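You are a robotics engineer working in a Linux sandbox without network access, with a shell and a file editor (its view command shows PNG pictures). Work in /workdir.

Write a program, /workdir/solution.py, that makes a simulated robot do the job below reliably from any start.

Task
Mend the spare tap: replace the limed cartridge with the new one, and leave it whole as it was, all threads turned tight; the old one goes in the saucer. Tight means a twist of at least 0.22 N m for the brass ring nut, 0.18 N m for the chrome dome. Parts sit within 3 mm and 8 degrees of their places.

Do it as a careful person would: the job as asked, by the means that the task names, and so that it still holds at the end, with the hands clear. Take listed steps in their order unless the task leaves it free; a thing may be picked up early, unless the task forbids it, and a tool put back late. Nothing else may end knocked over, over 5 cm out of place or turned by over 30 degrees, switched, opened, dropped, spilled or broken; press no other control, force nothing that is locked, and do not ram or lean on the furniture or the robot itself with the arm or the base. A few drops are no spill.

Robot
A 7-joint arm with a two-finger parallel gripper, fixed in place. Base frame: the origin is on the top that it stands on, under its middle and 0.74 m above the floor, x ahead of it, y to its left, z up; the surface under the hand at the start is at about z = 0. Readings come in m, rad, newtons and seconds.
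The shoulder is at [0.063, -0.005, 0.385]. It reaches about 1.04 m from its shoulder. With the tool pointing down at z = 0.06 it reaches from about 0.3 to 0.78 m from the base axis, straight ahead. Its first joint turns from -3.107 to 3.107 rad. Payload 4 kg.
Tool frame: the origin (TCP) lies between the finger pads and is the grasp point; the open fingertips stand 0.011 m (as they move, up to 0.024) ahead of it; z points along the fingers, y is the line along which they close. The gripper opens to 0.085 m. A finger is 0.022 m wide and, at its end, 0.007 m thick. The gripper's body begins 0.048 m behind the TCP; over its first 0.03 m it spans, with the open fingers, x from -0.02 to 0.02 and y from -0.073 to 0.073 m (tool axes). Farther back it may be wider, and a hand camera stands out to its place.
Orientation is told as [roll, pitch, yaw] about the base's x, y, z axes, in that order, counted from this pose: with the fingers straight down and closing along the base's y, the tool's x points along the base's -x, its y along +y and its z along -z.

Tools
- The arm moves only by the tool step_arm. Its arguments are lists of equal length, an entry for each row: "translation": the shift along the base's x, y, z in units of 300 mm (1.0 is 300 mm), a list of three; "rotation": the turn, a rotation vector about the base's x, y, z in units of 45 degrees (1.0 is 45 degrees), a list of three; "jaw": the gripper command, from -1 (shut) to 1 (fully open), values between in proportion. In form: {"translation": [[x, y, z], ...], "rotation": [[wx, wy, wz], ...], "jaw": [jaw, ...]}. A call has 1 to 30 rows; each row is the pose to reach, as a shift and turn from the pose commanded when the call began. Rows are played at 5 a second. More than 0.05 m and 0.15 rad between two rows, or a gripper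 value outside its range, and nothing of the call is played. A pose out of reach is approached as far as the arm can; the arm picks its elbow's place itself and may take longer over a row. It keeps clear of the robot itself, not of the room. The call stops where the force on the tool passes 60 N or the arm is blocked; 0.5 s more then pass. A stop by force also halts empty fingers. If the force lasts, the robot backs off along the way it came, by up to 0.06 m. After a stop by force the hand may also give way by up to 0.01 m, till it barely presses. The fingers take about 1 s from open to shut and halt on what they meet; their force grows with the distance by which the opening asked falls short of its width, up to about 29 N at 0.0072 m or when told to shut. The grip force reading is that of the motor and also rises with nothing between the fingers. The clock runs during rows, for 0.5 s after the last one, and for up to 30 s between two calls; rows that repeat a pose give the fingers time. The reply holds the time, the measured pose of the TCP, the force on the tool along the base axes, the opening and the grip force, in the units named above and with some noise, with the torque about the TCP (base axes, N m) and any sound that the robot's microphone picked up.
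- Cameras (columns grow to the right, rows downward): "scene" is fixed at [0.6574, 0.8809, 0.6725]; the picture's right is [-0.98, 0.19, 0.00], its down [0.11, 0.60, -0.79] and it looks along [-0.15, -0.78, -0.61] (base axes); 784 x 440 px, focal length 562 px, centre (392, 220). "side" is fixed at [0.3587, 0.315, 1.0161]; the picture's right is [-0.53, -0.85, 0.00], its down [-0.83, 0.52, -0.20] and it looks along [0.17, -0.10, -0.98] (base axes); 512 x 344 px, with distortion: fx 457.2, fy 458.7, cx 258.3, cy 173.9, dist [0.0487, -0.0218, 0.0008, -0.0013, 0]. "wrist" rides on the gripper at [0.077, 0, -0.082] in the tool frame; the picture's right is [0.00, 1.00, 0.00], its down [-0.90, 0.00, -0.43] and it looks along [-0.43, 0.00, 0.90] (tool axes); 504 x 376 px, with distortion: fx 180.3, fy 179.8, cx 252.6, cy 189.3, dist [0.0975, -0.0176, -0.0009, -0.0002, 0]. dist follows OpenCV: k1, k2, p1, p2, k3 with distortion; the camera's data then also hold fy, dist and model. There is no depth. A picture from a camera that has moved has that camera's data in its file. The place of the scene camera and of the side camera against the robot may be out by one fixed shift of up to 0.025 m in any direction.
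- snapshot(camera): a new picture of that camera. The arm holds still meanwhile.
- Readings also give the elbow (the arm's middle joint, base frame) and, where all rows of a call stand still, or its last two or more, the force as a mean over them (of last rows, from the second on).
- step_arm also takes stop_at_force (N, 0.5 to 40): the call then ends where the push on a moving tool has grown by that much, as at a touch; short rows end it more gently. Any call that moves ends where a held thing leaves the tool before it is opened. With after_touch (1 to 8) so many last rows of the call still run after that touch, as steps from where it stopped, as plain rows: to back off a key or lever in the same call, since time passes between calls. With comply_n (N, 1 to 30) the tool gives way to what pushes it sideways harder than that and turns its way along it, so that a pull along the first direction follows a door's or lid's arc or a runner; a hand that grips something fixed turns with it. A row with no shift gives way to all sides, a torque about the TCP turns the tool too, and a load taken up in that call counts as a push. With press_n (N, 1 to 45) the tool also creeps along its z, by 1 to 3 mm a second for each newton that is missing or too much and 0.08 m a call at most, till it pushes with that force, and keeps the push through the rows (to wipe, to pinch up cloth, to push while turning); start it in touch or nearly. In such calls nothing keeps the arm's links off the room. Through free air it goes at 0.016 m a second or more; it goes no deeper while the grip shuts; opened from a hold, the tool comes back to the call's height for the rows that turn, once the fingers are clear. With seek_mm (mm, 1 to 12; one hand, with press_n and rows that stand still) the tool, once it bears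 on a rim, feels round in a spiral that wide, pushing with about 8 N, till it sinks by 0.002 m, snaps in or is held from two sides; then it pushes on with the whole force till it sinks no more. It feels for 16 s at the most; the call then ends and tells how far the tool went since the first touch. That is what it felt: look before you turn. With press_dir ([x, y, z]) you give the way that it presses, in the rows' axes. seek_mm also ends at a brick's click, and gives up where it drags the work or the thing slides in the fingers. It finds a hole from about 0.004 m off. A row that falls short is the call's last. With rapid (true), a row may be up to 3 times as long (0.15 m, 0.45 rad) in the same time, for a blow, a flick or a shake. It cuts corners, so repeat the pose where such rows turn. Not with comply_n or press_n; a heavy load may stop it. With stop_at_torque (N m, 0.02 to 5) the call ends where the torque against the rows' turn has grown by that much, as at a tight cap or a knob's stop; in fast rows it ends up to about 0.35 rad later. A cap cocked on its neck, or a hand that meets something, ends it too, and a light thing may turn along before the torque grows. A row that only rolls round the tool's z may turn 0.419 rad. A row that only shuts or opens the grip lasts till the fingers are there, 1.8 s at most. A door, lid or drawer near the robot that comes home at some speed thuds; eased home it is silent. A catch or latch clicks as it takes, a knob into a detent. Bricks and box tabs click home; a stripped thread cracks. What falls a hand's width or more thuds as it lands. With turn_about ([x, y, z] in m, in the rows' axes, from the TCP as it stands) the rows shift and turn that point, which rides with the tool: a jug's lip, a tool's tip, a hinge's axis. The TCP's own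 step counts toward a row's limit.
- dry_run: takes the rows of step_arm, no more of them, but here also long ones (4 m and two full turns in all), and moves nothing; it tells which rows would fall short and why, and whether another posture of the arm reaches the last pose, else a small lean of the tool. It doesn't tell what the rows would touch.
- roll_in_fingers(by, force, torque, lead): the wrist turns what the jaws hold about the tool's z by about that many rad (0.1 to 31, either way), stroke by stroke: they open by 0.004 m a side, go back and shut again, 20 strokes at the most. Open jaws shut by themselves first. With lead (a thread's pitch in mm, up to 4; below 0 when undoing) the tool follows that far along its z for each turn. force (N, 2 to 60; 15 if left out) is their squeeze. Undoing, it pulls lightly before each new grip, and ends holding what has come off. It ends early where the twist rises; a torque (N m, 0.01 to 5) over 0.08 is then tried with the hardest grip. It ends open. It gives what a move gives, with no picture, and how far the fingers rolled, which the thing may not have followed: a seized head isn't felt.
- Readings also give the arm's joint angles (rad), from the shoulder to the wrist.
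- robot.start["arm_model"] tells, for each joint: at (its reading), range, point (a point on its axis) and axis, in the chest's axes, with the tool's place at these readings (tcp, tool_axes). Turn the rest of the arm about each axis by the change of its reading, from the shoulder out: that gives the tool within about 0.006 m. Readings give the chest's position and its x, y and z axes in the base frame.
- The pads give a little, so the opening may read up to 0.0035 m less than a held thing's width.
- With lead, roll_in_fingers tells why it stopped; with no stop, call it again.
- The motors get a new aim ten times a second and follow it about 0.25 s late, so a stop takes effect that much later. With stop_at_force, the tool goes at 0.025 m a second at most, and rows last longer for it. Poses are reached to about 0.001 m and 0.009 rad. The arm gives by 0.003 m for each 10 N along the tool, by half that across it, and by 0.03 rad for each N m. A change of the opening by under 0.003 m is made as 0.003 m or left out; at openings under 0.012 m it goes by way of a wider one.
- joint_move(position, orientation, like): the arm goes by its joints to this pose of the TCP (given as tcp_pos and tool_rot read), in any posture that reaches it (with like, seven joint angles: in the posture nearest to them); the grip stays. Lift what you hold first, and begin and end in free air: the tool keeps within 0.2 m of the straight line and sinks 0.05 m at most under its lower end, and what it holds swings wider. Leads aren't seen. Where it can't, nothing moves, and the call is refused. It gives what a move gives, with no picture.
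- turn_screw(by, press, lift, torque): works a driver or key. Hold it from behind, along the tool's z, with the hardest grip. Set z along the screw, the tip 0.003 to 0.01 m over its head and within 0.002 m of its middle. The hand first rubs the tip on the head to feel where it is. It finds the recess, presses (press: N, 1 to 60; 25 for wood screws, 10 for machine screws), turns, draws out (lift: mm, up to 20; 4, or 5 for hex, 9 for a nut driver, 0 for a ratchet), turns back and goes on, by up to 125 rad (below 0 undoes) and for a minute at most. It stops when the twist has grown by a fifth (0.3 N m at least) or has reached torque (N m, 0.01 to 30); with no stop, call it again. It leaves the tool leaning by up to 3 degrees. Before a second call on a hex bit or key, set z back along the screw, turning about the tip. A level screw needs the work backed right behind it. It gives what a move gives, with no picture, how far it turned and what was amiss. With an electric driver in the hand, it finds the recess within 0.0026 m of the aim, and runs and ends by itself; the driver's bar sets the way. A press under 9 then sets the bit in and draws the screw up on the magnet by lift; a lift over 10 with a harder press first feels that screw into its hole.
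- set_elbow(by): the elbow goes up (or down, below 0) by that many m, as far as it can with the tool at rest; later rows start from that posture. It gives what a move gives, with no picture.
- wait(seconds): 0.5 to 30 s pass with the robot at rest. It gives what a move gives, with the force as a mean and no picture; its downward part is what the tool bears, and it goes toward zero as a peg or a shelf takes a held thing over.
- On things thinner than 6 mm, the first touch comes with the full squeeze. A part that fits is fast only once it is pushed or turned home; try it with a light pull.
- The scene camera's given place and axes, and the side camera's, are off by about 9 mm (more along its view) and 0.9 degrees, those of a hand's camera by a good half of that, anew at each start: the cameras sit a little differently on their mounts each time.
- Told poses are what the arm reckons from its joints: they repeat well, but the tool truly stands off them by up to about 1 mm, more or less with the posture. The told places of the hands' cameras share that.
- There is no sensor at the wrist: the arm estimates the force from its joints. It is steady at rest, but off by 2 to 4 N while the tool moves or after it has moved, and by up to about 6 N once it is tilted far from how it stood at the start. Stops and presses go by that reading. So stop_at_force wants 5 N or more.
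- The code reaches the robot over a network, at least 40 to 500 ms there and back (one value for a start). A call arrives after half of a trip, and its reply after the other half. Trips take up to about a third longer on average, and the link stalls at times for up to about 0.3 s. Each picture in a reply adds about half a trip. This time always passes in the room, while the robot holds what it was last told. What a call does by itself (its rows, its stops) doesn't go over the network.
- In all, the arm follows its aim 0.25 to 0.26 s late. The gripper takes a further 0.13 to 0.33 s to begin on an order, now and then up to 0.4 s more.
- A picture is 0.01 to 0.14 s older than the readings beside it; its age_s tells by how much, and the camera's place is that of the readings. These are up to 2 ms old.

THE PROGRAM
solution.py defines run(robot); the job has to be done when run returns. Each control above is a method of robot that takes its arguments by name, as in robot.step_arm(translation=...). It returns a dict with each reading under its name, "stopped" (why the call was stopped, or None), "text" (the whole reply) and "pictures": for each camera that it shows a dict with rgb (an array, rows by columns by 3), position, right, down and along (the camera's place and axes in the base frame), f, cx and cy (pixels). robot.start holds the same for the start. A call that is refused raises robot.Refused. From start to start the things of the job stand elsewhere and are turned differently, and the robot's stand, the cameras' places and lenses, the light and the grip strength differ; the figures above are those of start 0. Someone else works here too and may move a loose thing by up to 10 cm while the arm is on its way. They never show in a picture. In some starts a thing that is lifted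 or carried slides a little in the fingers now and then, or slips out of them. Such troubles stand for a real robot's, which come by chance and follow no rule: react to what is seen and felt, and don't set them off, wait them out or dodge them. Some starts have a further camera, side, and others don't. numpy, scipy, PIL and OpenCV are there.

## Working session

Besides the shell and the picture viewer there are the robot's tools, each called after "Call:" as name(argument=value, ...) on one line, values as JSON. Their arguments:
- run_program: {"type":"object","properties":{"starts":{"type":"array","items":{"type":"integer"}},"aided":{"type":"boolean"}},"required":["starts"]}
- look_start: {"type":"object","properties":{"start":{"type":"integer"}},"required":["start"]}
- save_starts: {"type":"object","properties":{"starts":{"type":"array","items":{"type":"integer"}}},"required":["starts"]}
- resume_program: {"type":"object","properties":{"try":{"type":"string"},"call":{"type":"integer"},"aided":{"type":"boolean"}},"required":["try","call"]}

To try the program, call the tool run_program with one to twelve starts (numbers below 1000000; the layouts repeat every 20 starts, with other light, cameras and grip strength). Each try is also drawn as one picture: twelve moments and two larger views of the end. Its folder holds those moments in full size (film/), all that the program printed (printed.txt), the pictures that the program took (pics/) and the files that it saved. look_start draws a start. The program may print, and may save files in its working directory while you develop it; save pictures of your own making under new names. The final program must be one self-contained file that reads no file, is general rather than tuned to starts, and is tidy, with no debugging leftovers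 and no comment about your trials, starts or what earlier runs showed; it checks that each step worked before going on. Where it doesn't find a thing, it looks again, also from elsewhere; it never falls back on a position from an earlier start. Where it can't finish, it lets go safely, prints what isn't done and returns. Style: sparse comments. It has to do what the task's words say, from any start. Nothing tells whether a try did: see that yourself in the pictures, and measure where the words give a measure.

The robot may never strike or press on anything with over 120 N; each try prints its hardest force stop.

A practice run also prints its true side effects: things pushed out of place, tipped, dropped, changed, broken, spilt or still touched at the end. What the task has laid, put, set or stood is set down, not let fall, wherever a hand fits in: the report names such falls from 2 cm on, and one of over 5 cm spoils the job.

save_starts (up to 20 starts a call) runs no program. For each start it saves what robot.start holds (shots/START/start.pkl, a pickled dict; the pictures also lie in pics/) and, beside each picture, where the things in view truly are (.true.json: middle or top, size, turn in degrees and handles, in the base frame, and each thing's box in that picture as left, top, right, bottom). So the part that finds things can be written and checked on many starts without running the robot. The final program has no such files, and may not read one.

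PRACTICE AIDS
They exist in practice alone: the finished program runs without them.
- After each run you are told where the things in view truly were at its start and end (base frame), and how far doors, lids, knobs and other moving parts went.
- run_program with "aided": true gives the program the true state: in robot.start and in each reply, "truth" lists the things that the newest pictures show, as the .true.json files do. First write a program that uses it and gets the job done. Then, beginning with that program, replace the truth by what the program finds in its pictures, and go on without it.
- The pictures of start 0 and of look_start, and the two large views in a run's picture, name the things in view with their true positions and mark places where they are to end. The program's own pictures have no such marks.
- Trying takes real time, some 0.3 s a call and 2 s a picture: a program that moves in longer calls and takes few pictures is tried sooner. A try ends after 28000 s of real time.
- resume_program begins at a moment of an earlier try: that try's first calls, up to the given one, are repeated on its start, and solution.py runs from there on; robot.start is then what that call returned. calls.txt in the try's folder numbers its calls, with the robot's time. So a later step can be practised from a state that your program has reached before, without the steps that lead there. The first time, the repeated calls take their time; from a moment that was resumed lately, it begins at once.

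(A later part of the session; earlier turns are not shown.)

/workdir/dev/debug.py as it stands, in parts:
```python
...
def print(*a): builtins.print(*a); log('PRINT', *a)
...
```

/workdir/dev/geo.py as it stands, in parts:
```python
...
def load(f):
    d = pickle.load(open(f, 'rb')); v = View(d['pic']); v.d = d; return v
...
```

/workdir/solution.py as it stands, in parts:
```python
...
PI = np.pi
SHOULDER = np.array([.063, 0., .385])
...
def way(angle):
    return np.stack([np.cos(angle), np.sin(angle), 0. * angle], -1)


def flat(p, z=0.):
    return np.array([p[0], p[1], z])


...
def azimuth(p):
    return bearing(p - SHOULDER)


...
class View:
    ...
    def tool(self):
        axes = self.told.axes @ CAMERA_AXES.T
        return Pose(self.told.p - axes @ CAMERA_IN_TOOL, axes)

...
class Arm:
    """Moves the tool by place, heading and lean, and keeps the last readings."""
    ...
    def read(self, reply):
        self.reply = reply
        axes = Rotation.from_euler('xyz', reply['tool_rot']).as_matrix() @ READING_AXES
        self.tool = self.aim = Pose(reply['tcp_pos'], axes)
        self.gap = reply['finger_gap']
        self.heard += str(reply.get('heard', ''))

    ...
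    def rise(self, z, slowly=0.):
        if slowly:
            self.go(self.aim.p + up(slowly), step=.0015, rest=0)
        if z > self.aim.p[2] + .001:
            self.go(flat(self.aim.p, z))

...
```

```bash
cd /workdir; grep -n "take_off dome" runs/027_start21/log.txt | head; awk '/> take_off \( dome\)|> take_off .*dome/{f=1} f{print; n++} n>75{exit}' runs/027_start21/log.txt | cut -c1-260
```

```text
 > take_off ( dome)
  > take ( dome)
   > find_tap ()
    > fit_board ( P(0.4457 -0.1043 0.0000 y-31.4 t0) 0.0100)
     . 104 step_arm  t 216.5 [0.545, 0.0156, 0.2407] F [-2.4, 0.6, -2.2] Tz 0.05 gap 0.0667 q7 -0.363 el 0.02 
     . 105 step_arm  t 218.5 [0.3778, -0.0858, 0.2399] F [-0.2, 1.0, 0.0] Tz 0.04 gap 0.0667 q7 0.066 el 0.01 
     TRUTH  brass ring nut ([0.428, -0.094, 0.134], 149.0, 0)
     pic 25
     fit (0.9804 P(0.4455 -0.1043 0.0000 y-31.2 t0))
    < fit_board (P(0.4455 -0.1043 0.0000 y-31.2 t0) [0.1281 0.3545 0.382  0.4439]) cpu 0.1
   < find_tap P(0.4282 -0.0941 0.0000 y-31.2 t0) cpu 0.1
   > grasp ( dome -0.3450 0.0000)
    > close_on ( dome [ 0.4282 -0.0941  0.145 ] -0.3450 0.0000 0.0780)
     . 107 step_arm  t 220.3 [0.4284, -0.0937, 0.2398] F [-1.7, 1.3, -0.6] Tz 0.0 gap 0.078 q7 -0.009 el 0.01 
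     . 108 step_arm  t 221.7 [0.4281, -0.0942, 0.1829] F [-2.0, 2.2, -0.6] Tz 0.04 gap 0.078 q7 0.019 el 0.02 
     . 109 step_arm {'stop_at_force': 6.0} t 224.3 [0.428, -0.0939, 0.1448] F [-2.7, 0.4, 1.3] Tz 0.02 gap 0.078 q7 0.037 el 0.01 
     . 110 step_arm  t 226.5 [0.4281, -0.0941, 0.1453] F [-2.5, 0.4, 1.8] Tz 0.01 gap 0.0541 q7 0.037 el 0.02 
   > unscrew ( dome)
    > holds_fast ()
     . 111 step_arm  t 228.2 [0.4281, -0.0941, 0.1453] F [-0.7, 0.1, -10.8] Tz -0.02 gap 0.0541 q7 0.037 el 0.02 
     . 112 step_arm  t 229.3 [0.4282, -0.0941, 0.1453] F [-3.4, 0.7, 1.5] Tz -0.02 gap 0.0541 q7 0.035 el 0.02 
    < holds_fast True cpu 0.0
    > grip_afresh ( 0.1453 -2.6000)
     . 113 step_arm  t 231.1 [0.4281, -0.0941, 0.1452] F [-2.5, 0.6, 1.4] Tz -0.03 gap 0.0729 q7 0.035 el 0.02 
     . 114 step_arm  t 232.3 [0.4281, -0.0941, 0.1452] F [-2.4, 0.6, 1.3] Tz -0.03 gap 0.0729 q7 0.035 el 0.02 
     . 115 step_arm  t 233.4 [0.4281, -0.0941, 0.1452] F [-2.5, 0.6, 1.4] Tz -0.03 gap 0.0729 q7 0.035 el 0.02 
     . 116 step_arm  t 235.2 [0.4279, -0.0937, 0.1456] F [-1.6, 1.1, -0.7] Tz 0.05 gap 0.0729 q7 -0.967 el 0.08 
     . 117 step_arm  t 237.0 [0.4285, -0.0935, 0.1449] F [-1.8, 0.2, -1.2] Tz 0.02 gap 0.0729 q7 -1.597 el 0.20 
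     . 118 step_arm  t 238.2 [0.4276, -0.0943, 0.1459] F [-1.4, 1.0, -2.0] Tz 0.05 gap 0.0729 q7 -1.593 el 0.20 
     . 119 step_arm  t 239.3 [0.4276, -0.0943, 0.1458] F [-1.4, 1.0, -2.0] Tz 0.05 gap 0.0729 q7 -1.593 el 0.20 
     . 120 step_arm  t 241.2 [0.428, -0.094, 0.1451] F [-2.1, 1.1, 0.4] Tz -0.35 gap 0.0531 q7 -1.585 el 0.20 
    . 121 step_arm  t 242.4 [0.428, -0.094, 0.1451] F [-1.2, 0.7, -5.9] Tz -0.39 gap 0.0531 q7 -1.587 el 0.20 
    . 122 step_arm  t 243.6 [0.428, -0.094, 0.1452] F [-1.7, 1.0, -6.2] Tz -0.4 gap 0.0531 q7 -1.587 el 0.20 
    TRUTH held chrome dome ([0.428, -0.094, 0.138], -91.0, 0)
    . 123 step_arm  t 246.6 [0.428, -0.0939, 0.1457] F [-0.7, 0.3, -2.9] Tz 0.1 gap 0.0531 q7 -0.394 el 0.01 
    TRUTH held chrome dome ([0.428, -0.094, 0.138], 8.0, 0)
    . 124 step_arm  t 248.6 [0.428, -0.0942, 0.1461] F [0.4, 1.5, -3.1] Tz 0.03 gap 0.0531 q7 0.819 el -0.07 
    TRUTH held chrome dome ([0.428, -0.094, 0.138], 88.0, 0)
    . 125 step_arm  t 250.5 [0.4279, -0.0942, 0.1464] F [-2.7, 1.2, -1.3] Tz -0.01 gap 0.0531 q7 1.573 el -0.22 
    . 126 step_arm  t 251.6 [0.4279, -0.0942, 0.1465] F [-3.0, 1.9, -0.8] Tz -0.08 gap 0.0531 q7 1.571 el -0.22 
    > holds_fast ()
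     . 127 step_arm  t 253.4 [0.4279, -0.0942, 0.1465] F [-0.5, 1.1, -13.5] Tz -0.12 gap 0.0531 q7 1.571 el -0.22 
     . 128 step_arm  t 254.6 [0.4279, -0.0942, 0.1465] F [-3.1, 1.0, -1.7] Tz -0.12 gap 0.0531 q7 1.571 el -0.22 
    < holds_fast True cpu 0.0
    > grip_afresh ( 0.1465 -2.6000)
     . 129 step_arm  t 257.1 [0.4279, -0.0941, 0.1463] F [-1.5, 0.2, -1.1] Tz -0.02 gap 0.072 q7 1.578 el -0.22 
     . 130 step_arm  t 258.2 [0.4279, -0.0941, 0.1464] F [-1.5, 0.2, -1.1] Tz -0.02 gap 0.072 q7 1.578 el -0.22 
     . 131 step_arm  t 259.4 [0.4279, -0.0941, 0.1464] F [-1.5, 0.1, -1.1] Tz -0.03 gap 0.072 q7 1.578 el -0.22 
     . 132 step_arm  t 261.6 [0.428, -0.0939, 0.1464] F [-1.8, 1.1, -0.6] Tz -0.03 gap 0.072 q7 0.386 el -0.03 
     . 133 step_arm  t 263.5 [0.4285, -0.0944, 0.1473] F [-1.6, -0.5, 0.2] Tz -0.06 gap 0.072 q7 -0.827 el 0.06 
     . 134 step_arm  t 265.4 [0.4287, -0.0943, 0.1469] F [-2.4, 2.0, -0.5] Tz 0.02 gap 0.072 q7 -1.621 el 0.19 
     . 135 step_arm  t 267.6 [0.4286, -0.094, 0.1471] F [-1.9, 1.6, 0.2] Tz -0.02 gap 0.0536 q7 -1.621 el 0.19 
    . 136 step_arm  t 268.7 [0.4286, -0.094, 0.1471] F [-0.8, 1.0, -6.1] Tz -0.01 gap 0.0536 q7 -1.621 el 0.19 
    . 137 step_arm  t 269.9 [0.4286, -0.094, 0.1471] F [-1.3, 1.0, -6.6] Tz 0.01 gap 0.0536 q7 -1.621 el 0.19 
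    TRUTH held chrome dome ([0.428, -0.094, 0.139], -154.0, 0)
    . 138 step_arm  t 272.0 [0.4275, -0.0939, 0.1475] F [-2.9, 3.1, -3.6] Tz -0.12 gap 0.0531 q7 -0.454 el 0.00 
    TRUTH held chrome dome ([0.428, -0.094, 0.139], -55.0, 0)
    . 139 step_arm  t 274.1 [0.4276, -0.0943, 0.148] F [-1.6, 1.1, -3.8] Tz -0.08 gap 0.0531 q7 0.77 el -0.08 
    TRUTH held chrome dome ([0.428, -0.094, 0.14], 25.0, 0)
    . 140 step_arm  t 276.0 [0.4282, -0.0945, 0.1483] F [-1.1, 3.4, -3.7] Tz 0.1 gap 0.0531 q7 1.571 el -0.22 
    . 141 step_arm  t 277.1 [0.4282, -0.0945, 0.1483] F [-1.0, 2.5, -1.3] Tz 0.09 gap 0.0531 q7 1.569 el -0.22 
    > holds_fast ()
     . 142 step_arm  t 278.9 [0.4282, -0.0945, 0.1483] F [0.9, 2.1, -13.6] Tz 0.09 gap 0.0531 q7 1.571 el -0.22 
     . 143 step_arm  t 280.1 [0.4283, -0.0945, 0.1483] F [-1.7, 2.2, -2.0] Tz 0.08 gap 0.0531 q7 1.573 el -0.22 
    < holds_fast True cpu 0.0
    > grip_afresh ( 0.1483 -2.6000)
     . 144 step_arm  t 282.1 [0.4282, -0.0945, 0.1482] F [-0.5, 1.4, -0.6] Tz 0.07 gap 0.072 q7 1.573 el -0.22 
     . 145 step_arm  t 283.2 [0.4283, -0.0945, 0.1482] F [-0.5, 1.3, -0.6] Tz 0.07 gap 0.072 q7 1.573 el -0.22 
     . 146 step_arm  t 284.4 [0.4283, -0.0945, 0.1482] F [-0.5, 1.4, -0.5] Tz 0.07 gap 0.072 q7 1.573 el -0.22 
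     . 147 step_arm  t 286.6 [0.4287, -0.0946, 0.1483] F [-1.5, 1.1, 0.2] Tz 0.02 gap 0.072 q7 0.36 el -0.03 
     . 148 step_arm  t 288.6 [0.4287, -0.0941, 0.1489] F [-0.7, 1.8, 0.0] Tz -0.04 gap 0.072 q7 -0.845 el 0.05 
     . 149 step_arm  t 290.6 [0.4289, -0.0943, 0.1482] F [-1.8, 2.0, 0.0] Tz 0.04 gap 0.072 q7 -1.641 el 0.19 
     . 150 step_arm  t 291.7 [0.4274, -0.0941, 0.1483] F [-2.0, 1.7, -0.1] Tz 0.04 gap 0.072 q7 -1.634 el 0.19 
     . 151 step_arm  t 292.9 [0.4287, -0.0942, 0.1481] F [-2.6, 1.6, -0.5] Tz -0.05 gap 0.072 q7 -1.637 el 0.19 
     . 152 step_arm  t 294.8 [0.4284, -0.0941, 0.1487] F [-2.5, 1.4, -1.2] Tz 0.02 gap 0.0541 q7 -1.637 el 0.19 
    . 153 step_arm  t 295.9 [0.4284, -0.0941, 0.1487] F [-1.8, 0.8, -7.4] Tz 0.03 gap 0.0541 q7 -1.637 el 0.19 
```

```bash
cd /workdir; grep -n -B6 -A3 "blocked" runs/027_start45/log.txt | cut -c1-280 | head -90
```

```text
39-    . 23 step_arm  t 47.4 [0.0239, 0.4525, 0.2355] F [-0.4, 1.2, -1.4] Tz 0.07 gap 0.0852 q7 1.714 el -0.09 
40-    . 24 step_arm  t 48.6 [0.0872, 0.4893, 0.2352] F [-1.0, -0.1, 1.0] Tz -0.17 gap 0.0852 q7 1.857 el -0.09 
41-    pic 8
42-    < find_mark (0.8389 [0.0353 0.4473 0.182 ] 1.1764) cpu 0.0
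43-    . 26 step_arm  t 50.1 [0.0872, 0.4891, 0.2903] F [0.9, 0.9, -1.2] Tz -0.15 gap 0.0852 q7 1.892 el -0.09 
44-    . 27 step_arm  t 54.1 [0.0396, 0.479, 0.2904] F [1.9, 0.6, -2.0] Tz -0.05 gap 0.0852 q7 -0.087 el -0.01 
45:    . 28 step_arm  t 57.0 [0.0121, 0.4736, 0.29] F [0.6, 0.1, -0.5] Tz -0.09 gap 0.0852 q7 -1.316 el 0.00 stops so far: 1 // stopped in row 11: the arm was blocked (arm near the robot's body); the commanded pose is now the measured one
46: PRINT find the things: the move was stopped (blocked)
47-  pic 9
48- > let_go ()
49-  . 30 step_arm  t 58.5 [0.0123, 0.4737, 0.29] F [0.6, 0.1, -0.5] Tz -0.09 gap 0.0852 q7 -1.316 el 0.00 stops so far: 1
--
234-    . 138 step_arm  t 274.5 [0.0314, 0.4541, 0.4298] F [0.7, 0.0, -1.4] Tz -0.32 gap 0.028 q7 -0.096 el -0.04 stops so far: 1
235-    . 139 step_arm  t 275.8 [0.0314, 0.4541, 0.43] F [0.4, 0.5, -1.2] Tz -0.29 gap 0.028 q7 -0.089 el -0.04 stops so far: 1
236-    pic 32
237-    . 141 step_arm  t 280.2 [0.0315, 0.4542, 0.4296] F [0.0, 0.1, -0.1] Tz -0.07 gap 0.028 q7 1.847 el -0.09 stops so far: 1
238-    pic 33
239-    . 143 step_arm  t 284.7 [0.031, 0.4541, 0.4298] F [0.6, 0.9, 0.3] Tz -0.18 gap 0.028 q7 -0.147 el -0.04 stops so far: 1
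240:    . 144 step_arm  t 286.5 [0.032, 0.4541, 0.4297] F [0.4, 0.0, -0.3] Tz -0.12 gap 0.028 q7 -0.719 el -0.03 stops so far: 2 // stopped in row 6: the arm was blocked (arm near the robot's body); the commanded pose is now the measured one
241: PRINT take off the lever: the move was stopped (blocked)
242-  pic 34
243- > let_go ()
244-  . 146 step_arm  t 288.4 [0.032, 0.4541, 0.4299] F [0.4, 0.0, -0.3] Tz -0.13 gap 0.048 q7 -0.717 el -0.03 stops so far: 2
--
1228-       TRUTH held chrome lever ([0.237, 0.613, 0.259], 74.0, 86)
1229-       TRUTH  spare tap leaflet ([0.324, 0.286, 0.133], -93.0, 0)
1230-       . 714 step_arm  t 1843.5 [0.2315, 0.5979, 0.2402] F [-0.2, -0.3, -6.3] Tz -0.09 gap 0.042 q7 -1.34 el -0.30 the upper arm leant on something, up to 33 N // hardest press of base, trunk or arm so far: 32 N // stops so far: 2
1231-       > see_foot ()
1232-       < see_foot 0.2012 cpu 0.0
1233-       TRUTH held chrome lever ([0.235, 0.618, 0.253], 59.0, 85)
1234:       . 715 step_arm  t 1844.5 [0.2305, 0.6022, 0.2339] F [-2.0, -0.5, -3.9] Tz -0.28 gap 0.042 q7 -1.339 el -0.30 the upper arm leant on something, up to 66 N // hardest press of base, trunk or arm so far: 65 N // stops so far: 3 // stopped in row 3: the arm was blocked (u
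1235: PRINT take off the lever: the move was stopped (blocked)
1236-  pic 99
1237- > let_go ()
1238-  TRUTH held chrome lever ([0.23, 0.62, 0.258], 79.0, 85)
```

```bash
cd /workdir; awk '/\. 153 step_arm/{f=1} f{print; n++} n>48{exit}' runs/027_start21/log.txt | cut -c1-260; ls runs/027_start45 runs/027_start45/film; sed -n 1215,1236p runs/027_start45/log.txt | cut -c1-420
```

```text
    . 153 step_arm  t 295.9 [0.4284, -0.0941, 0.1487] F [-1.8, 0.8, -7.4] Tz 0.03 gap 0.0541 q7 -1.637 el 0.19 
    . 154 step_arm  t 297.1 [0.4284, -0.0941, 0.1487] F [-2.3, 0.8, -7.8] Tz 0.04 gap 0.0541 q7 -1.637 el 0.19 
    TRUTH held chrome dome ([0.428, -0.094, 0.14], 144.0, 0)
    . 155 step_arm  t 299.3 [0.4275, -0.0936, 0.1492] F [-3.2, 2.0, -4.4] Tz -0.05 gap 0.0541 q7 -0.485 el 0.00 
    TRUTH held chrome dome ([0.428, -0.094, 0.142], -117.0, 1)
    . 156 step_arm  t 301.4 [0.428, -0.0942, 0.1508] F [-5.0, 0.7, 0.0] Tz -0.02 gap 0.0541 q7 0.723 el -0.09 
    TRUTH held chrome dome ([0.428, -0.094, 0.141], -38.0, 1)
    . 157 step_arm  t 303.4 [0.4284, -0.0941, 0.1505] F [-1.8, 0.3, -1.7] Tz -0.13 gap 0.0541 q7 1.574 el -0.22 
    . 158 step_arm  t 304.6 [0.4283, -0.0941, 0.1503] F [-1.0, -0.6, -1.7] Tz -0.13 gap 0.0541 q7 1.573 el -0.22 
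    > holds_fast ()
     TRUTH held chrome dome ([0.428, -0.094, 0.145], -38.0, 1)
     . 159 step_arm  t 306.3 [0.4283, -0.0939, 0.1544] F [-0.4, 0.7, -1.9] Tz -0.1 gap 0.0541 q7 1.583 el -0.22 
    < holds_fast False cpu 0.0
   > lift ()
    TRUTH held chrome dome ([0.428, -0.094, 0.14], -39.0, 0)
    . 160 step_arm  t 308.9 [0.4278, -0.0941, 0.1634] F [-2.9, 0.0, 0.4] Tz -0.08 gap 0.0536 q7 1.6 el -0.22 
    TRUTH  spare tap body ([0.441, -0.098, 0.067], 148.0, 0)
    TRUTH  brass ring nut ([0.401, -0.073, 0.134], 148.0, 0)
    TRUTH held chrome dome ([0.401, -0.073, 0.14], -44.0, 0)
    TRUTH  limed cartridge ([0.4, -0.073, 0.139], 148.0, 0)
    . 161 step_arm  t 310.5 [0.4287, -0.0943, 0.2352] F [-1.7, 2.8, -0.6] Tz -0.01 gap 0.0071 q7 1.744 el -0.22 stopped in row 3: the held thing left the tool; the commanded pose is now the measured one
 PRINT take off the dome: the move was stopped (left the tool)
  pic 26
 > let_go ()
  . 163 step_arm  t 312.8 [0.4287, -0.0943, 0.2351] F [-1.8, 2.8, -0.8] Tz 0.05 gap 0.0269 q7 1.744 el -0.22 
  . 164 step_arm  t 314.2 [0.4284, -0.094, 0.2378] F [-1.6, 1.5, -1.5] Tz -0.05 gap 0.0269 q7 1.747 el -0.22 
  . 165 step_arm  t 315.8 [0.4283, -0.0944, 0.33] F [-1.3, 1.4, -2.2] Tz -0.07 gap 0.0269 q7 1.887 el -0.21 
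  . 166 joint_move  t 322.4 [0.4289, -0.0944, 0.3299] F [-1.9, 0.8, -1.6] Tz -0.02 gap 0.0269 q7 -0.126 el -0.04 
 > take_off ( dome)
  > fetch ( dome)
   > search ( dome)
    . 167 step_arm  t 324.0 [0.4288, -0.0947, 0.4299] F [-1.3, 1.5, -1.8] Tz -0.04 gap 0.0269 q7 -0.075 el -0.03 
    . 168 step_arm  t 325.2 [0.4281, -0.0939, 0.4296] F [-1.8, 1.2, -0.9] Tz -0.06 gap 0.0269 q7 -0.077 el -0.03 
    . 169 joint_move  t 326.6 [0.428, -0.0939, 0.4297] F [-1.1, 0.9, -0.8] Tz -0.13 gap 0.0269 q7 -0.042 el -0.02 
    . 170 step_arm  t 327.8 [0.4285, -0.0943, 0.4303] F [-1.6, 0.7, -0.5] Tz -0.07 gap 0.0269 q7 -0.051 el -0.02 
    pic 27
    . 172 step_arm  t 332.6 [0.4284, -0.0944, 0.4305] F [-1.2, 0.8, -0.7] Tz -0.05 gap 0.0269 q7 2.0 el -0.04 
    pic 28
    . 174 joint_move  t 339.8 [0.4283, -0.0938, 0.4295] F [-1.3, 1.4, 0.1] Tz -0.04 gap 0.0269 q7 -0.026 el -0.02 
    . 175 step_arm  t 344.1 [0.4278, -0.0945, 0.4305] F [-0.9, 2.2, 0.0] Tz 0.0 gap 0.0269 q7 -2.082 el -0.00 
    pic 29
    > examine ( [ 0.2002 -0.1981  0.    ])
     . 177 step_arm  t 348.2 [0.2902, -0.1317, 0.2353] F [-1.8, 1.1, 0.4] Tz 0.19 gap 0.0269 q7 -0.279 el -0.00 
     . 178 step_arm  t 349.5 [0.29, -0.1318, 0.1844] F [-1.2, -0.3, 0.0] Tz 0.0 gap 0.0269 q7 -0.305 el -0.01 
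     pic 30
     . 180 step_arm  t 351.2 [0.2905, -0.1324, 0.2359] F [-1.2, 0.2, -1.6] Tz -0.04 gap 0.0269 q7 -0.29 el -0.01 
     . 181 step_arm  t 354.4 [0.3006, -0.1416, 0.2352] F [-2.5, 2.5, -1.3] Tz 0.01 gap 0.0269 q7 -1.658 el 0.02 
     . 182 step_arm  t 357.5 [0.3081, -0.1501, 0.2354] F [-2.3, 0.3, -1.6] Tz -0.09 gap 0.0269 q7 -2.793 el 0.04 
     . 183 step_arm  t 359.2 [0.3079, -0.15, 0.0894] F [-0.8, 0.9, -0.1] Tz -0.06 gap 0.0269 q7 -2.384 el 0.01 
runs/027_start45:
calls.txt
film
film.png
log.txt
meta.pkl
pics
printed.txt
solution.py

runs/027_start45/film:
00_0s.png
01_57s.png
02_102s.png
03_168s.png
04_246s.png
05_400s.png
06_595s.png
07_890s.png
08_1055s.png
09_1326s.png
10_1568s.png
11_1876s.png
     . 710 step_arm  t 1831.7 [-0.1557, 0.4067, 0.0283] F [0.3, -1.6, 0.1] Tz -0.13 gap 0.042 q7 1.045 el -0.25 stops so far: 2
    > lift ()
     TRUTH held chrome lever ([-0.155, 0.388, 0.021], 92.0, 176)
     . 711 step_arm  t 1834.1 [-0.1557, 0.4068, 0.0369] F [0.6, -0.9, -3.0] Tz -0.16 gap 0.042 q7 1.047 el -0.25 stops so far: 2
     TRUTH held chrome lever ([-0.155, 0.388, 0.218], 92.0, 176)
     . 712 step_arm  t 1836.0 [-0.1558, 0.4066, 0.2346] F [-0.4, -1.2, -2.7] Tz -0.21 gap 0.042 q7 1.26 el -0.25 stops so far: 2
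    > park ( 1.5708)
     > parking ( lever 0.0390 1.1208 0.0026)
     < parking ([0.2314 0.6139 0.    ] 1.3031) cpu 0.1
     > set_down ( [0.2314 0.6139 0.    ] 1.3031 1.1208)
      > bring ( [0.2314 0.6139 0.    ] 1.3031 1.1208 0.0700)
       TRUTH held chrome lever ([0.025, 0.515, 0.238], -14.0, 128)
       . 713 step_arm  t 1839.9 [0.0486, 0.5088, 0.2352] F [-1.2, -1.2, -2.7] Tz -0.24 gap 0.042 q7 0.59 el -0.32 stops so far: 2
       TRUTH held chrome lever ([0.237, 0.613, 0.259], 74.0, 86)
       TRUTH  spare tap leaflet ([0.324, 0.286, 0.133], -93.0, 0)
       . 714 step_arm  t 1843.5 [0.2315, 0.5979, 0.2402] F [-0.2, -0.3, -6.3] Tz -0.09 gap 0.042 q7 -1.34 el -0.30 the upper arm leant on something, up to 33 N // hardest press of base, trunk or arm so far: 32 N // stops so far: 2
       > see_foot ()
       < see_foot 0.2012 cpu 0.0
       TRUTH held chrome lever ([0.235, 0.618, 0.253], 59.0, 85)
       . 715 step_arm  t 1844.5 [0.2305, 0.6022, 0.2339] F [-2.0, -0.5, -3.9] Tz -0.28 gap 0.042 q7 -1.339 el -0.30 the upper arm leant on something, up to 66 N // hardest press of base, trunk or arm so far: 65 N // stops so far: 3 // stopped in row 3: the arm was blocked (upper arm on something outside); the comma
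 PRINT take off the lever: the move was stopped (blocked)
  pic 99
```

View /workdir/runs/027_start45/film.png

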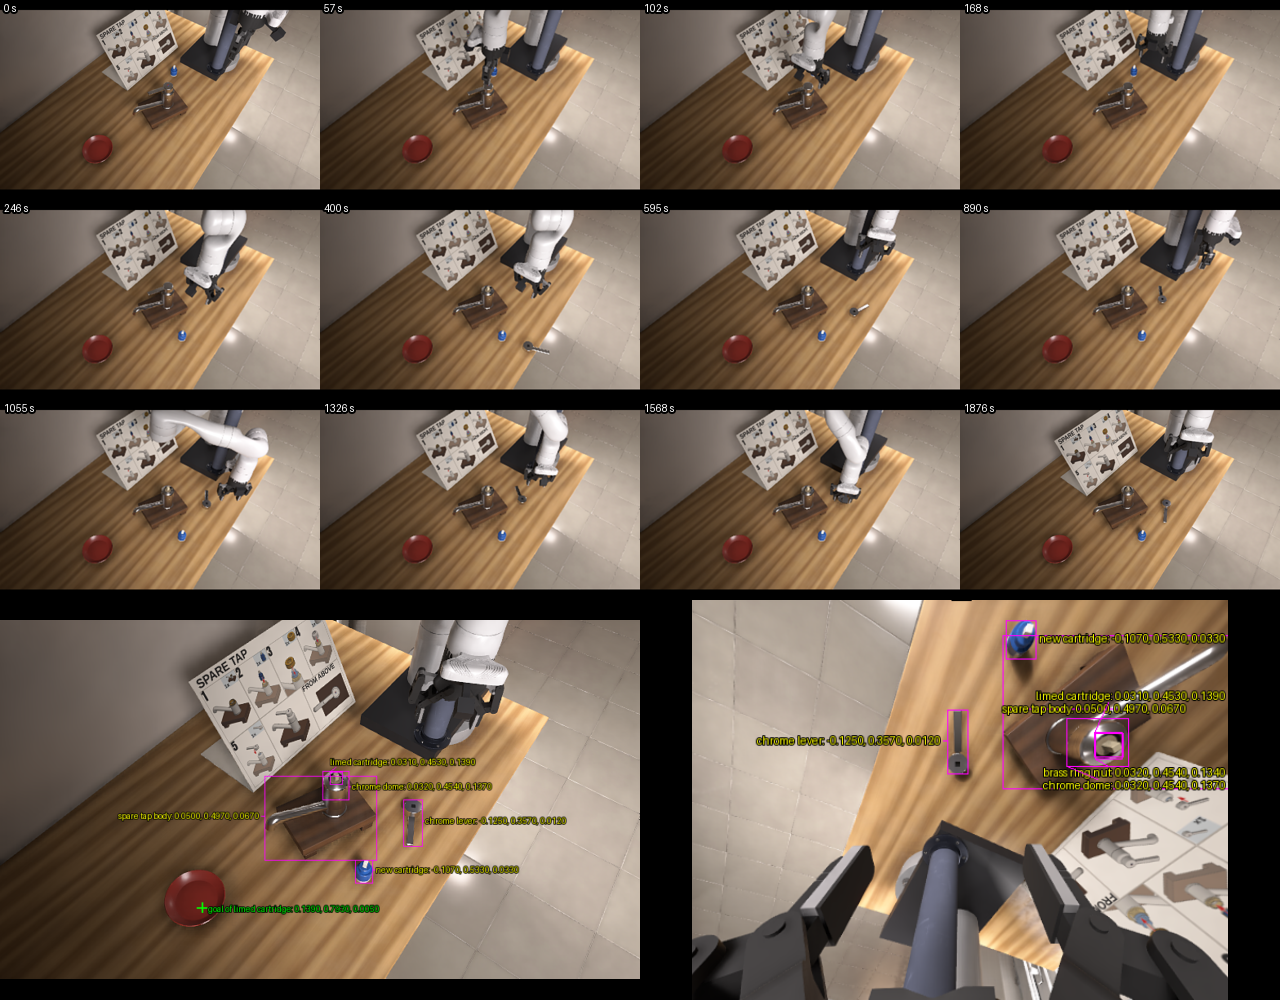

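```bash
cd /workdir; python3 - <<'E'
import pickle,glob,numpy as np
np.set_printoptions(precision=3,suppress=True,linewidth=200)
s=pickle.load(open('shots/0/start.pkl','rb'))
print(s.keys())
print(s['arm_model'])
E
grep -l "near the robot\|leant on" runs/02[3-7]*/log.txt; grep -h "near the robot\|leant on" runs/02[3-6]*/log.txt | cut -c1-250 | head
```

```text
dict_keys(['stopped', 'text', 'time', 'tcp_pos', 'tool_rot', 'contact_force', 'torque', 'finger_gap', 'gripper_force', 'joint angles', 'elbow', 'chest position', 'chest axes', 'pictures', 'arm_model'])
{'at': [0.51191, 0.29356, 0.83566, 1.65335, -0.22707, 1.29451, -2.78013], 'range': [[-3.05433, 3.05433], [-2.19911, 2.19911], [-3.05433, 3.05433], [0.03491, 2.53073], [-3.05433, 3.05433], [-2.04204, 2.04204], [-3.05433, 3.05433]], 'point': [[0.06, 0.0, -0.1283], [0.0626, -0.0047, 0.0], [0.1188, 0.0196, 0.2014], [0.1737, 0.0553, 0.4014], [0.363, -0.0102, 0.3433], [0.4583, -0.0463, 0.3145], [0.4586, -0.0459, 0.147]], 'axis': [[0.0, 0.0, 1.0], [-0.4898, 0.8718, 0.0], [-0.2522, -0.1417, -0.9572], [0.2905, 0.9325, -0.2146], [-0.8991, 0.3428, 0.2723], [0.3567, 0.9342, 0.002], [-0.0012, -0.0017, 1.0]], 'slides': [False, False, False, False, False, False, False], 'tcp': [0.4587, -0.0456, 0.005], 'tool_axes': [[-1.0, 0.0034, -0.0012], [0.0034, 1.0, 0.0017], [0.0012, 0.0017, -1.0]]}
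runs/026_start45/log.txt
runs/027_start45/log.txt
    . 45 step_arm  t 83.1 [0.0308, 0.4543, 0.4299] F [1.6, 0.5, 0.6] Tz 0.04 gap 0.0852 q7 -2.07 stops so far: 1 // stopped in row 17: the arm was blocked (arm near the robot's body); the commanded pose is now the measured one
```

```bash
cd /workdir; ls shots/5 shots/5/pics 2>/dev/null; python3 - <<'E'
import pickle,glob,numpy as np
np.set_printoptions(precision=2,suppress=True,linewidth=200)
import json,cv2
ims=[]
for k in range(20):
    s=pickle.load(open(f'shots/{k}/start.pkl','rb'))
    T={}
    for f in glob.glob(f'shots/{k}/**/*.true.json',recursive=True):
        j=json.load(open(f)); j=j if isinstance(j,list) else j.get('things',j)
        for t in j: T[t['name']]=t.get('centre',t.get('top'))
    az=lambda n: '%s r%.2f a%4.0f'%(n[:6],np.hypot(T[n][0]-.063,T[n][1]),np.degrees(np.arctan2(T[n][1],T[n][0]-.063))) if n in T else n[:6]+' ----------'
    print(k,list(s['pictures']),np.array(s['tcp_pos']),np.array(s['chest position']),az('spare tap body'),az('new cartridge'),az('saucer'),az('spare tap leaflet'), np.array(s['pictures']['scene']['position']))
    ims.append(cv2.resize(s['pictures']['scene']['rgb'][:,:,::-1],(392,220)))
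M=np.vstack([np.hstack(ims[i*4:i*4+4]) for i in range(5)]); cv2.imwrite('/tmp/a.png',M)
E
```

```text
shots/5:
pics
start.pkl

shots/5/pics:
000_scene.json
000_scene.png
000_scene.true.json
000_side.json
000_side.png
000_side.true.json
000_wrist.json
000_wrist.png
000_wrist.true.json
0 ['scene', 'wrist', 'side'] [ 0.46 -0.05  0.39] [-0.    0.    0.38] spare  r0.51 a  28 new ca r0.34 a   4 saucer ---------- spare  r0.54 a -15 [0.66 0.88 0.67]
1 ['scene', 'wrist', 'side'] [ 0.49 -0.23  0.37] [0.   0.   0.38] spare  r0.42 a -16 new ca r0.24 a -53 saucer r0.70 a -16 spare  r0.45 a -64 [1.01 0.41 0.63]
2 ['scene', 'wrist', 'side'] [0.51 0.21 0.35] [-0.    0.    0.38] spare  r0.56 a  10 new ca r0.37 a   6 saucer ---------- spare  ---------- [0.6  0.9  0.67]
3 ['scene', 'wrist', 'side'] [ 0.53 -0.1   0.35] [-0.    0.    0.38] spare  r0.50 a  12 new ca r0.30 a  -7 saucer ---------- spare  r0.55 a -24 [-0.16 -0.22  0.65]
4 ['scene', 'wrist', 'side'] [0.49 0.23 0.44] [-0.   -0.    0.39] spare  r0.56 a  34 new ca r0.34 a  31 saucer ---------- spare  r0.57 a   5 [0.55 0.97 0.74]
5 ['scene', 'wrist', 'side'] [0.3  0.36 0.44] [-0.   -0.    0.38] spare  r0.50 a  91 new ca r0.26 a  75 saucer ---------- spare  r0.38 a  45 [-0.4   1.02  0.73]
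6 ['scene', 'wrist', 'side'] [0.25 0.42 0.37] [-0.    0.    0.38] spare  r0.51 a  22 new ca r0.32 a  21 saucer ---------- spare  ---------- [0.49 0.92 0.75]
7 ['scene', 'wrist', 'side'] [0.31 0.34 0.36] [-0.    0.    0.38] spare  r0.51 a  33 new ca r0.33 a  11 saucer ---------- spare  ---------- [0.53 0.86 0.82]
8 ['scene', 'wrist', 'side'] [0.3  0.35 0.42] [ 0.   -0.    0.38] spare  r0.56 a  32 new ca r0.38 a  13 saucer ---------- spare  ---------- [0.62 1.01 0.66]
9 ['scene', 'wrist', 'side'] [0.51 0.07 0.42] [-0.    0.    0.38] spare  r0.57 a  37 new ca r0.35 a  21 saucer ---------- spare  r0.52 a  -1 [0.45 1.01 0.75]
10 ['scene', 'wrist', 'side'] [ 0.45 -0.09  0.43] [0.   0.   0.38] spare  r0.56 a  20 new ca r0.38 a  15 saucer ---------- spare  ---------- [0.67 0.92 0.77]
11 ['scene', 'wrist', 'side'] [ 0.46 -0.    0.43] [ 0.   -0.    0.38] spare  r0.51 a  27 new ca r0.31 a  18 saucer ---------- spare  r0.54 a  -5 [0.44 0.96 0.65]
12 ['scene', 'wrist', 'side'] [0.5  0.16 0.38] [-0.   -0.    0.38] spare  r0.62 a  26 new ca r0.40 a  10 saucer ---------- spare  r0.69 a  -3 [0.69 0.88 0.76]
13 ['scene', 'wrist', 'side'] [0.54 0.25 0.34] [0.   0.   0.38] spare  r0.57 a  24 new ca r0.36 a  15 saucer r0.81 a  29 spare  r0.68 a   5 [0.69 0.85 0.7 ]
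14 ['scene', 'wrist', 'side'] [0.37 0.35 0.36] [-0.    0.    0.38] spare  r0.59 a  32 new ca r0.37 a  23 saucer ---------- spare  ---------- [0.61 0.98 0.73]
15 ['scene', 'wrist', 'side'] [ 0.38 -0.25  0.44] [-0.    0.    0.39] spare  r0.42 a  17 new ca r0.29 a  -8 saucer ---------- spare  r0.50 a -23 [0.56 0.77 0.73]
16 ['scene', 'wrist', 'side'] [ 0.45 -0.3   0.37] [-0.   -0.    0.38] spare  r0.51 a  15 new ca r0.35 a  -1 saucer ---------- spare  r0.62 a -10 [0.59 0.73 0.83]
17 ['scene', 'wrist', 'side'] [ 0.56 -0.08  0.34] [-0.    0.    0.39] spare  r0.53 a  36 new ca r0.36 a  29 saucer ---------- spare  r0.63 a   8 [0.69 0.83 0.82]
18 ['scene', 'wrist', 'side'] [0.42 0.2  0.44] [0.   0.   0.38] spare  r0.45 a  21 new ca r0.31 a  -4 saucer ---------- spare  ---------- [0.55 0.87 0.71]
19 ['scene', 'wrist', 'side'] [0.51 0.02 0.43] [ 0.   -0.    0.38] spare  r0.41 a  38 new ca r0.65 a  27 saucer ---------- spare  ---------- [ 1.04 -0.36  0.93]
```

View /tmp/a.png

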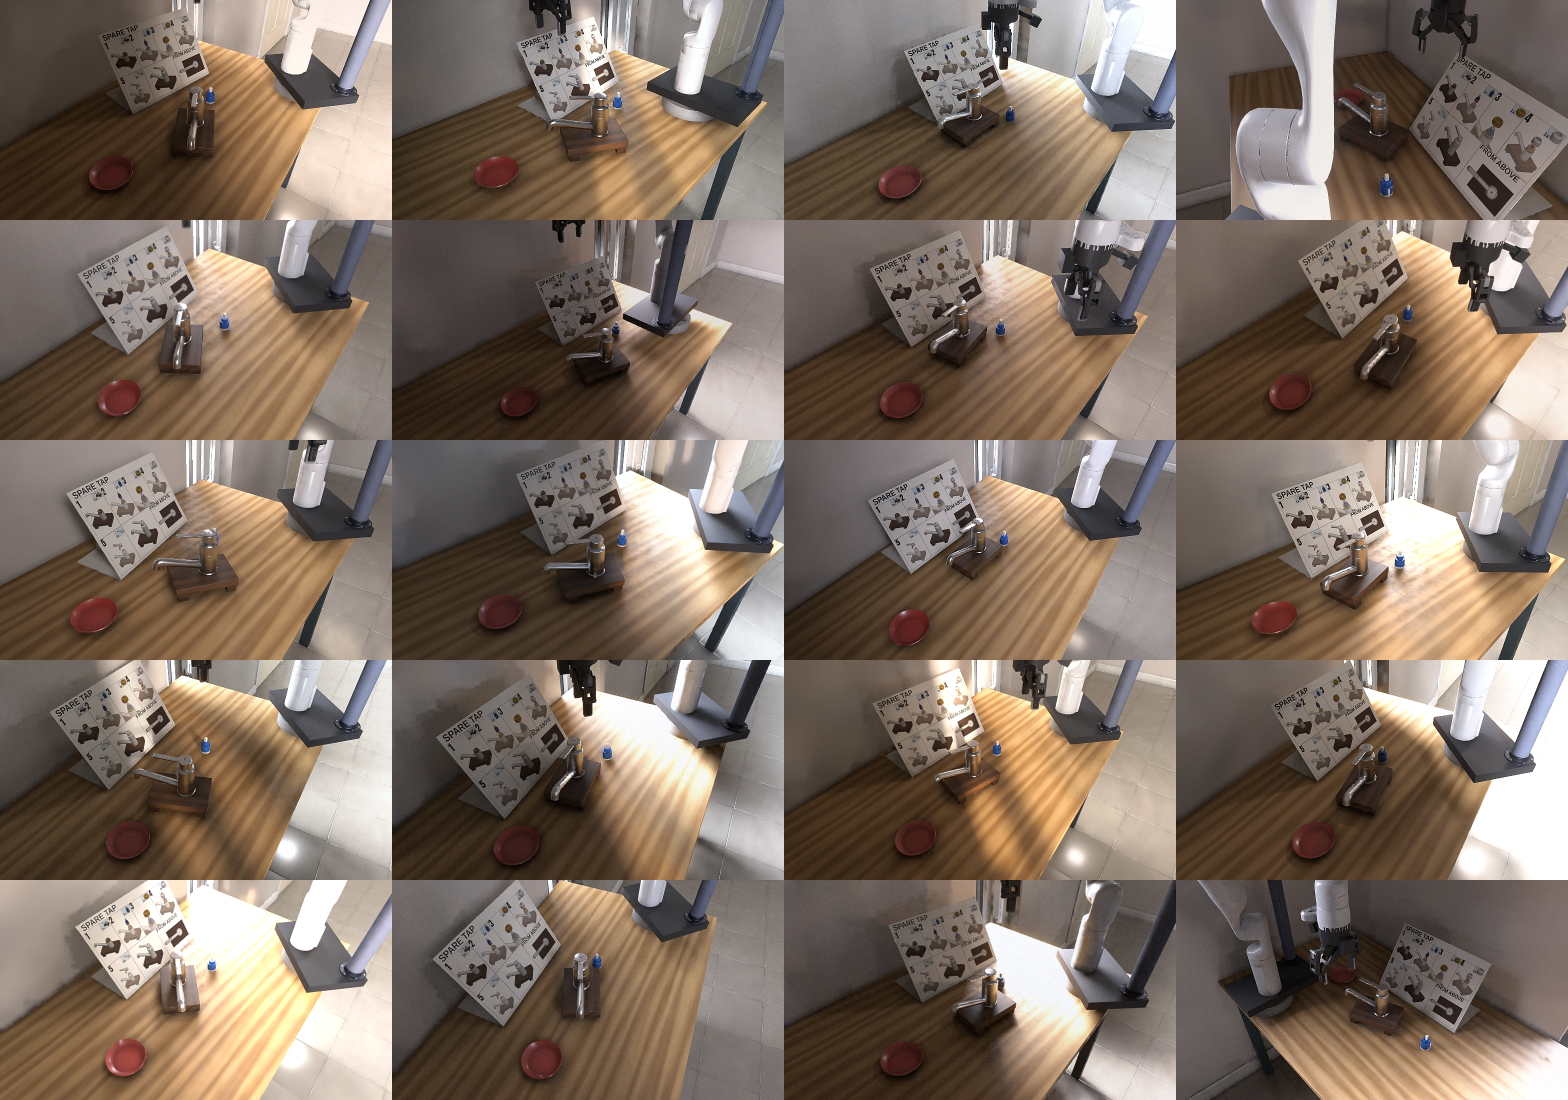

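```bash
cd /workdir; cat > dev/exp6.py <<'E'

np.set_printoptions(precision=3, suppress=True, linewidth=250)
def run(robot):
    arm = Arm(robot); L = open('log.txt', 'w')
    def say(tag):
        r = arm.reply
        skip = ('time', 'tcp_pos', 'tool_rot', 'contact_force', 'torque:', 'finger_gap', 'gripper_force', 'joint', 'elbow', 'chest', 'mean force')
        ex = ' // '.join(l for l in r['text'].split('\n') if not l.startswith(skip))
        print(tag, r['time'], arm.tool.p, 'E', np.array(r['elbow']), 'el %.2f' % (np.subtract(r['elbow'], SHOULDER) @ way(azimuth(arm.tool.p) + PI / 2)), np.round(r['joint angles'], 2), ex[:200], file=L, flush=True)
    def tr(tag, f, *a, **k):
        try: f(*a, **k)
        except (Trouble, robot.Refused) as e: print('  trouble', e, file=L)
        say(tag)
    def el(by): tr('elbow %.2f' % by, lambda: arm.read(robot.set_elbow(by=by)))
    def at(a, r=.45, z=.33): return flat(SHOULDER, z) + r * way(np.radians(a))
    arm.rise(.43)
    for a in (60, 75, 85, 94):
        tr('go %d' % a, arm.go, at(a), np.radians(a)); tr('straight', arm.straighten)
        el(-.03); el(.1); 
        tr('turn-', arm.go, turn=-2.); el(-.03); el(.1)
        tr('turn0', arm.go, heading=np.radians(a))
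    el(-.04)
    tr('roll-', arm.go, turn=-2.6, swing=.2); tr('roll+', arm.go, turn=5.2, swing=.2); tr('roll-', arm.go, turn=-5.2, swing=.2);  tr('roll0', arm.go, turn=2.6, swing=.2)
    for a in (105, 115, 125, 135):
        tr('go %d' % a, arm.go, at(a), np.radians(a)); el(.2); el(-.05)
    for a in (115, 94, 60):
        tr('go %d' % a, arm.go, at(a), np.radians(a))
    el(.3)
    for a in (94, 125, 135):
        tr('go %d' % a, arm.go, at(a), np.radians(a)); tr('straight', arm.straighten)
E
cat dev/src/*.py dev/exp6.py > solution.py
```

```text
(no output)
```

Call:
run_program(starts=[45])

```text
start 45: the program ran to its end; ended at 151 s after 66 calls; force stops 0; side effects: none; picture: runs/028_start45/film.png
truly, at the start (base frame, m): spare tap body middle [0.05, 0.497, 0.067], turned -113.0 degrees; new cartridge middle [0.131, 0.251, 0.033], turned -73.0 degrees; chrome dome middle [0.032, 0.454, 0.137], turned -113.0 degrees; chrome lever middle [0.046, 0.488, 0.173], turned -113.0 degrees; scrap top [0.139, 0.793, 0.005], turned -55.0 degrees
truly, at the end (base frame, m): spare tap body middle [0.05, 0.497, 0.067], turned -113.0 degrees; new cartridge middle [0.131, 0.251, 0.033], turned -73.0 degrees; chrome dome middle [0.032, 0.454, 0.137], turned -113.0 degrees; chrome lever middle [0.046, 0.488, 0.173], turned -113.0 degrees; scrap top [0.139, 0.793, 0.005], turned -55.0 degrees
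```

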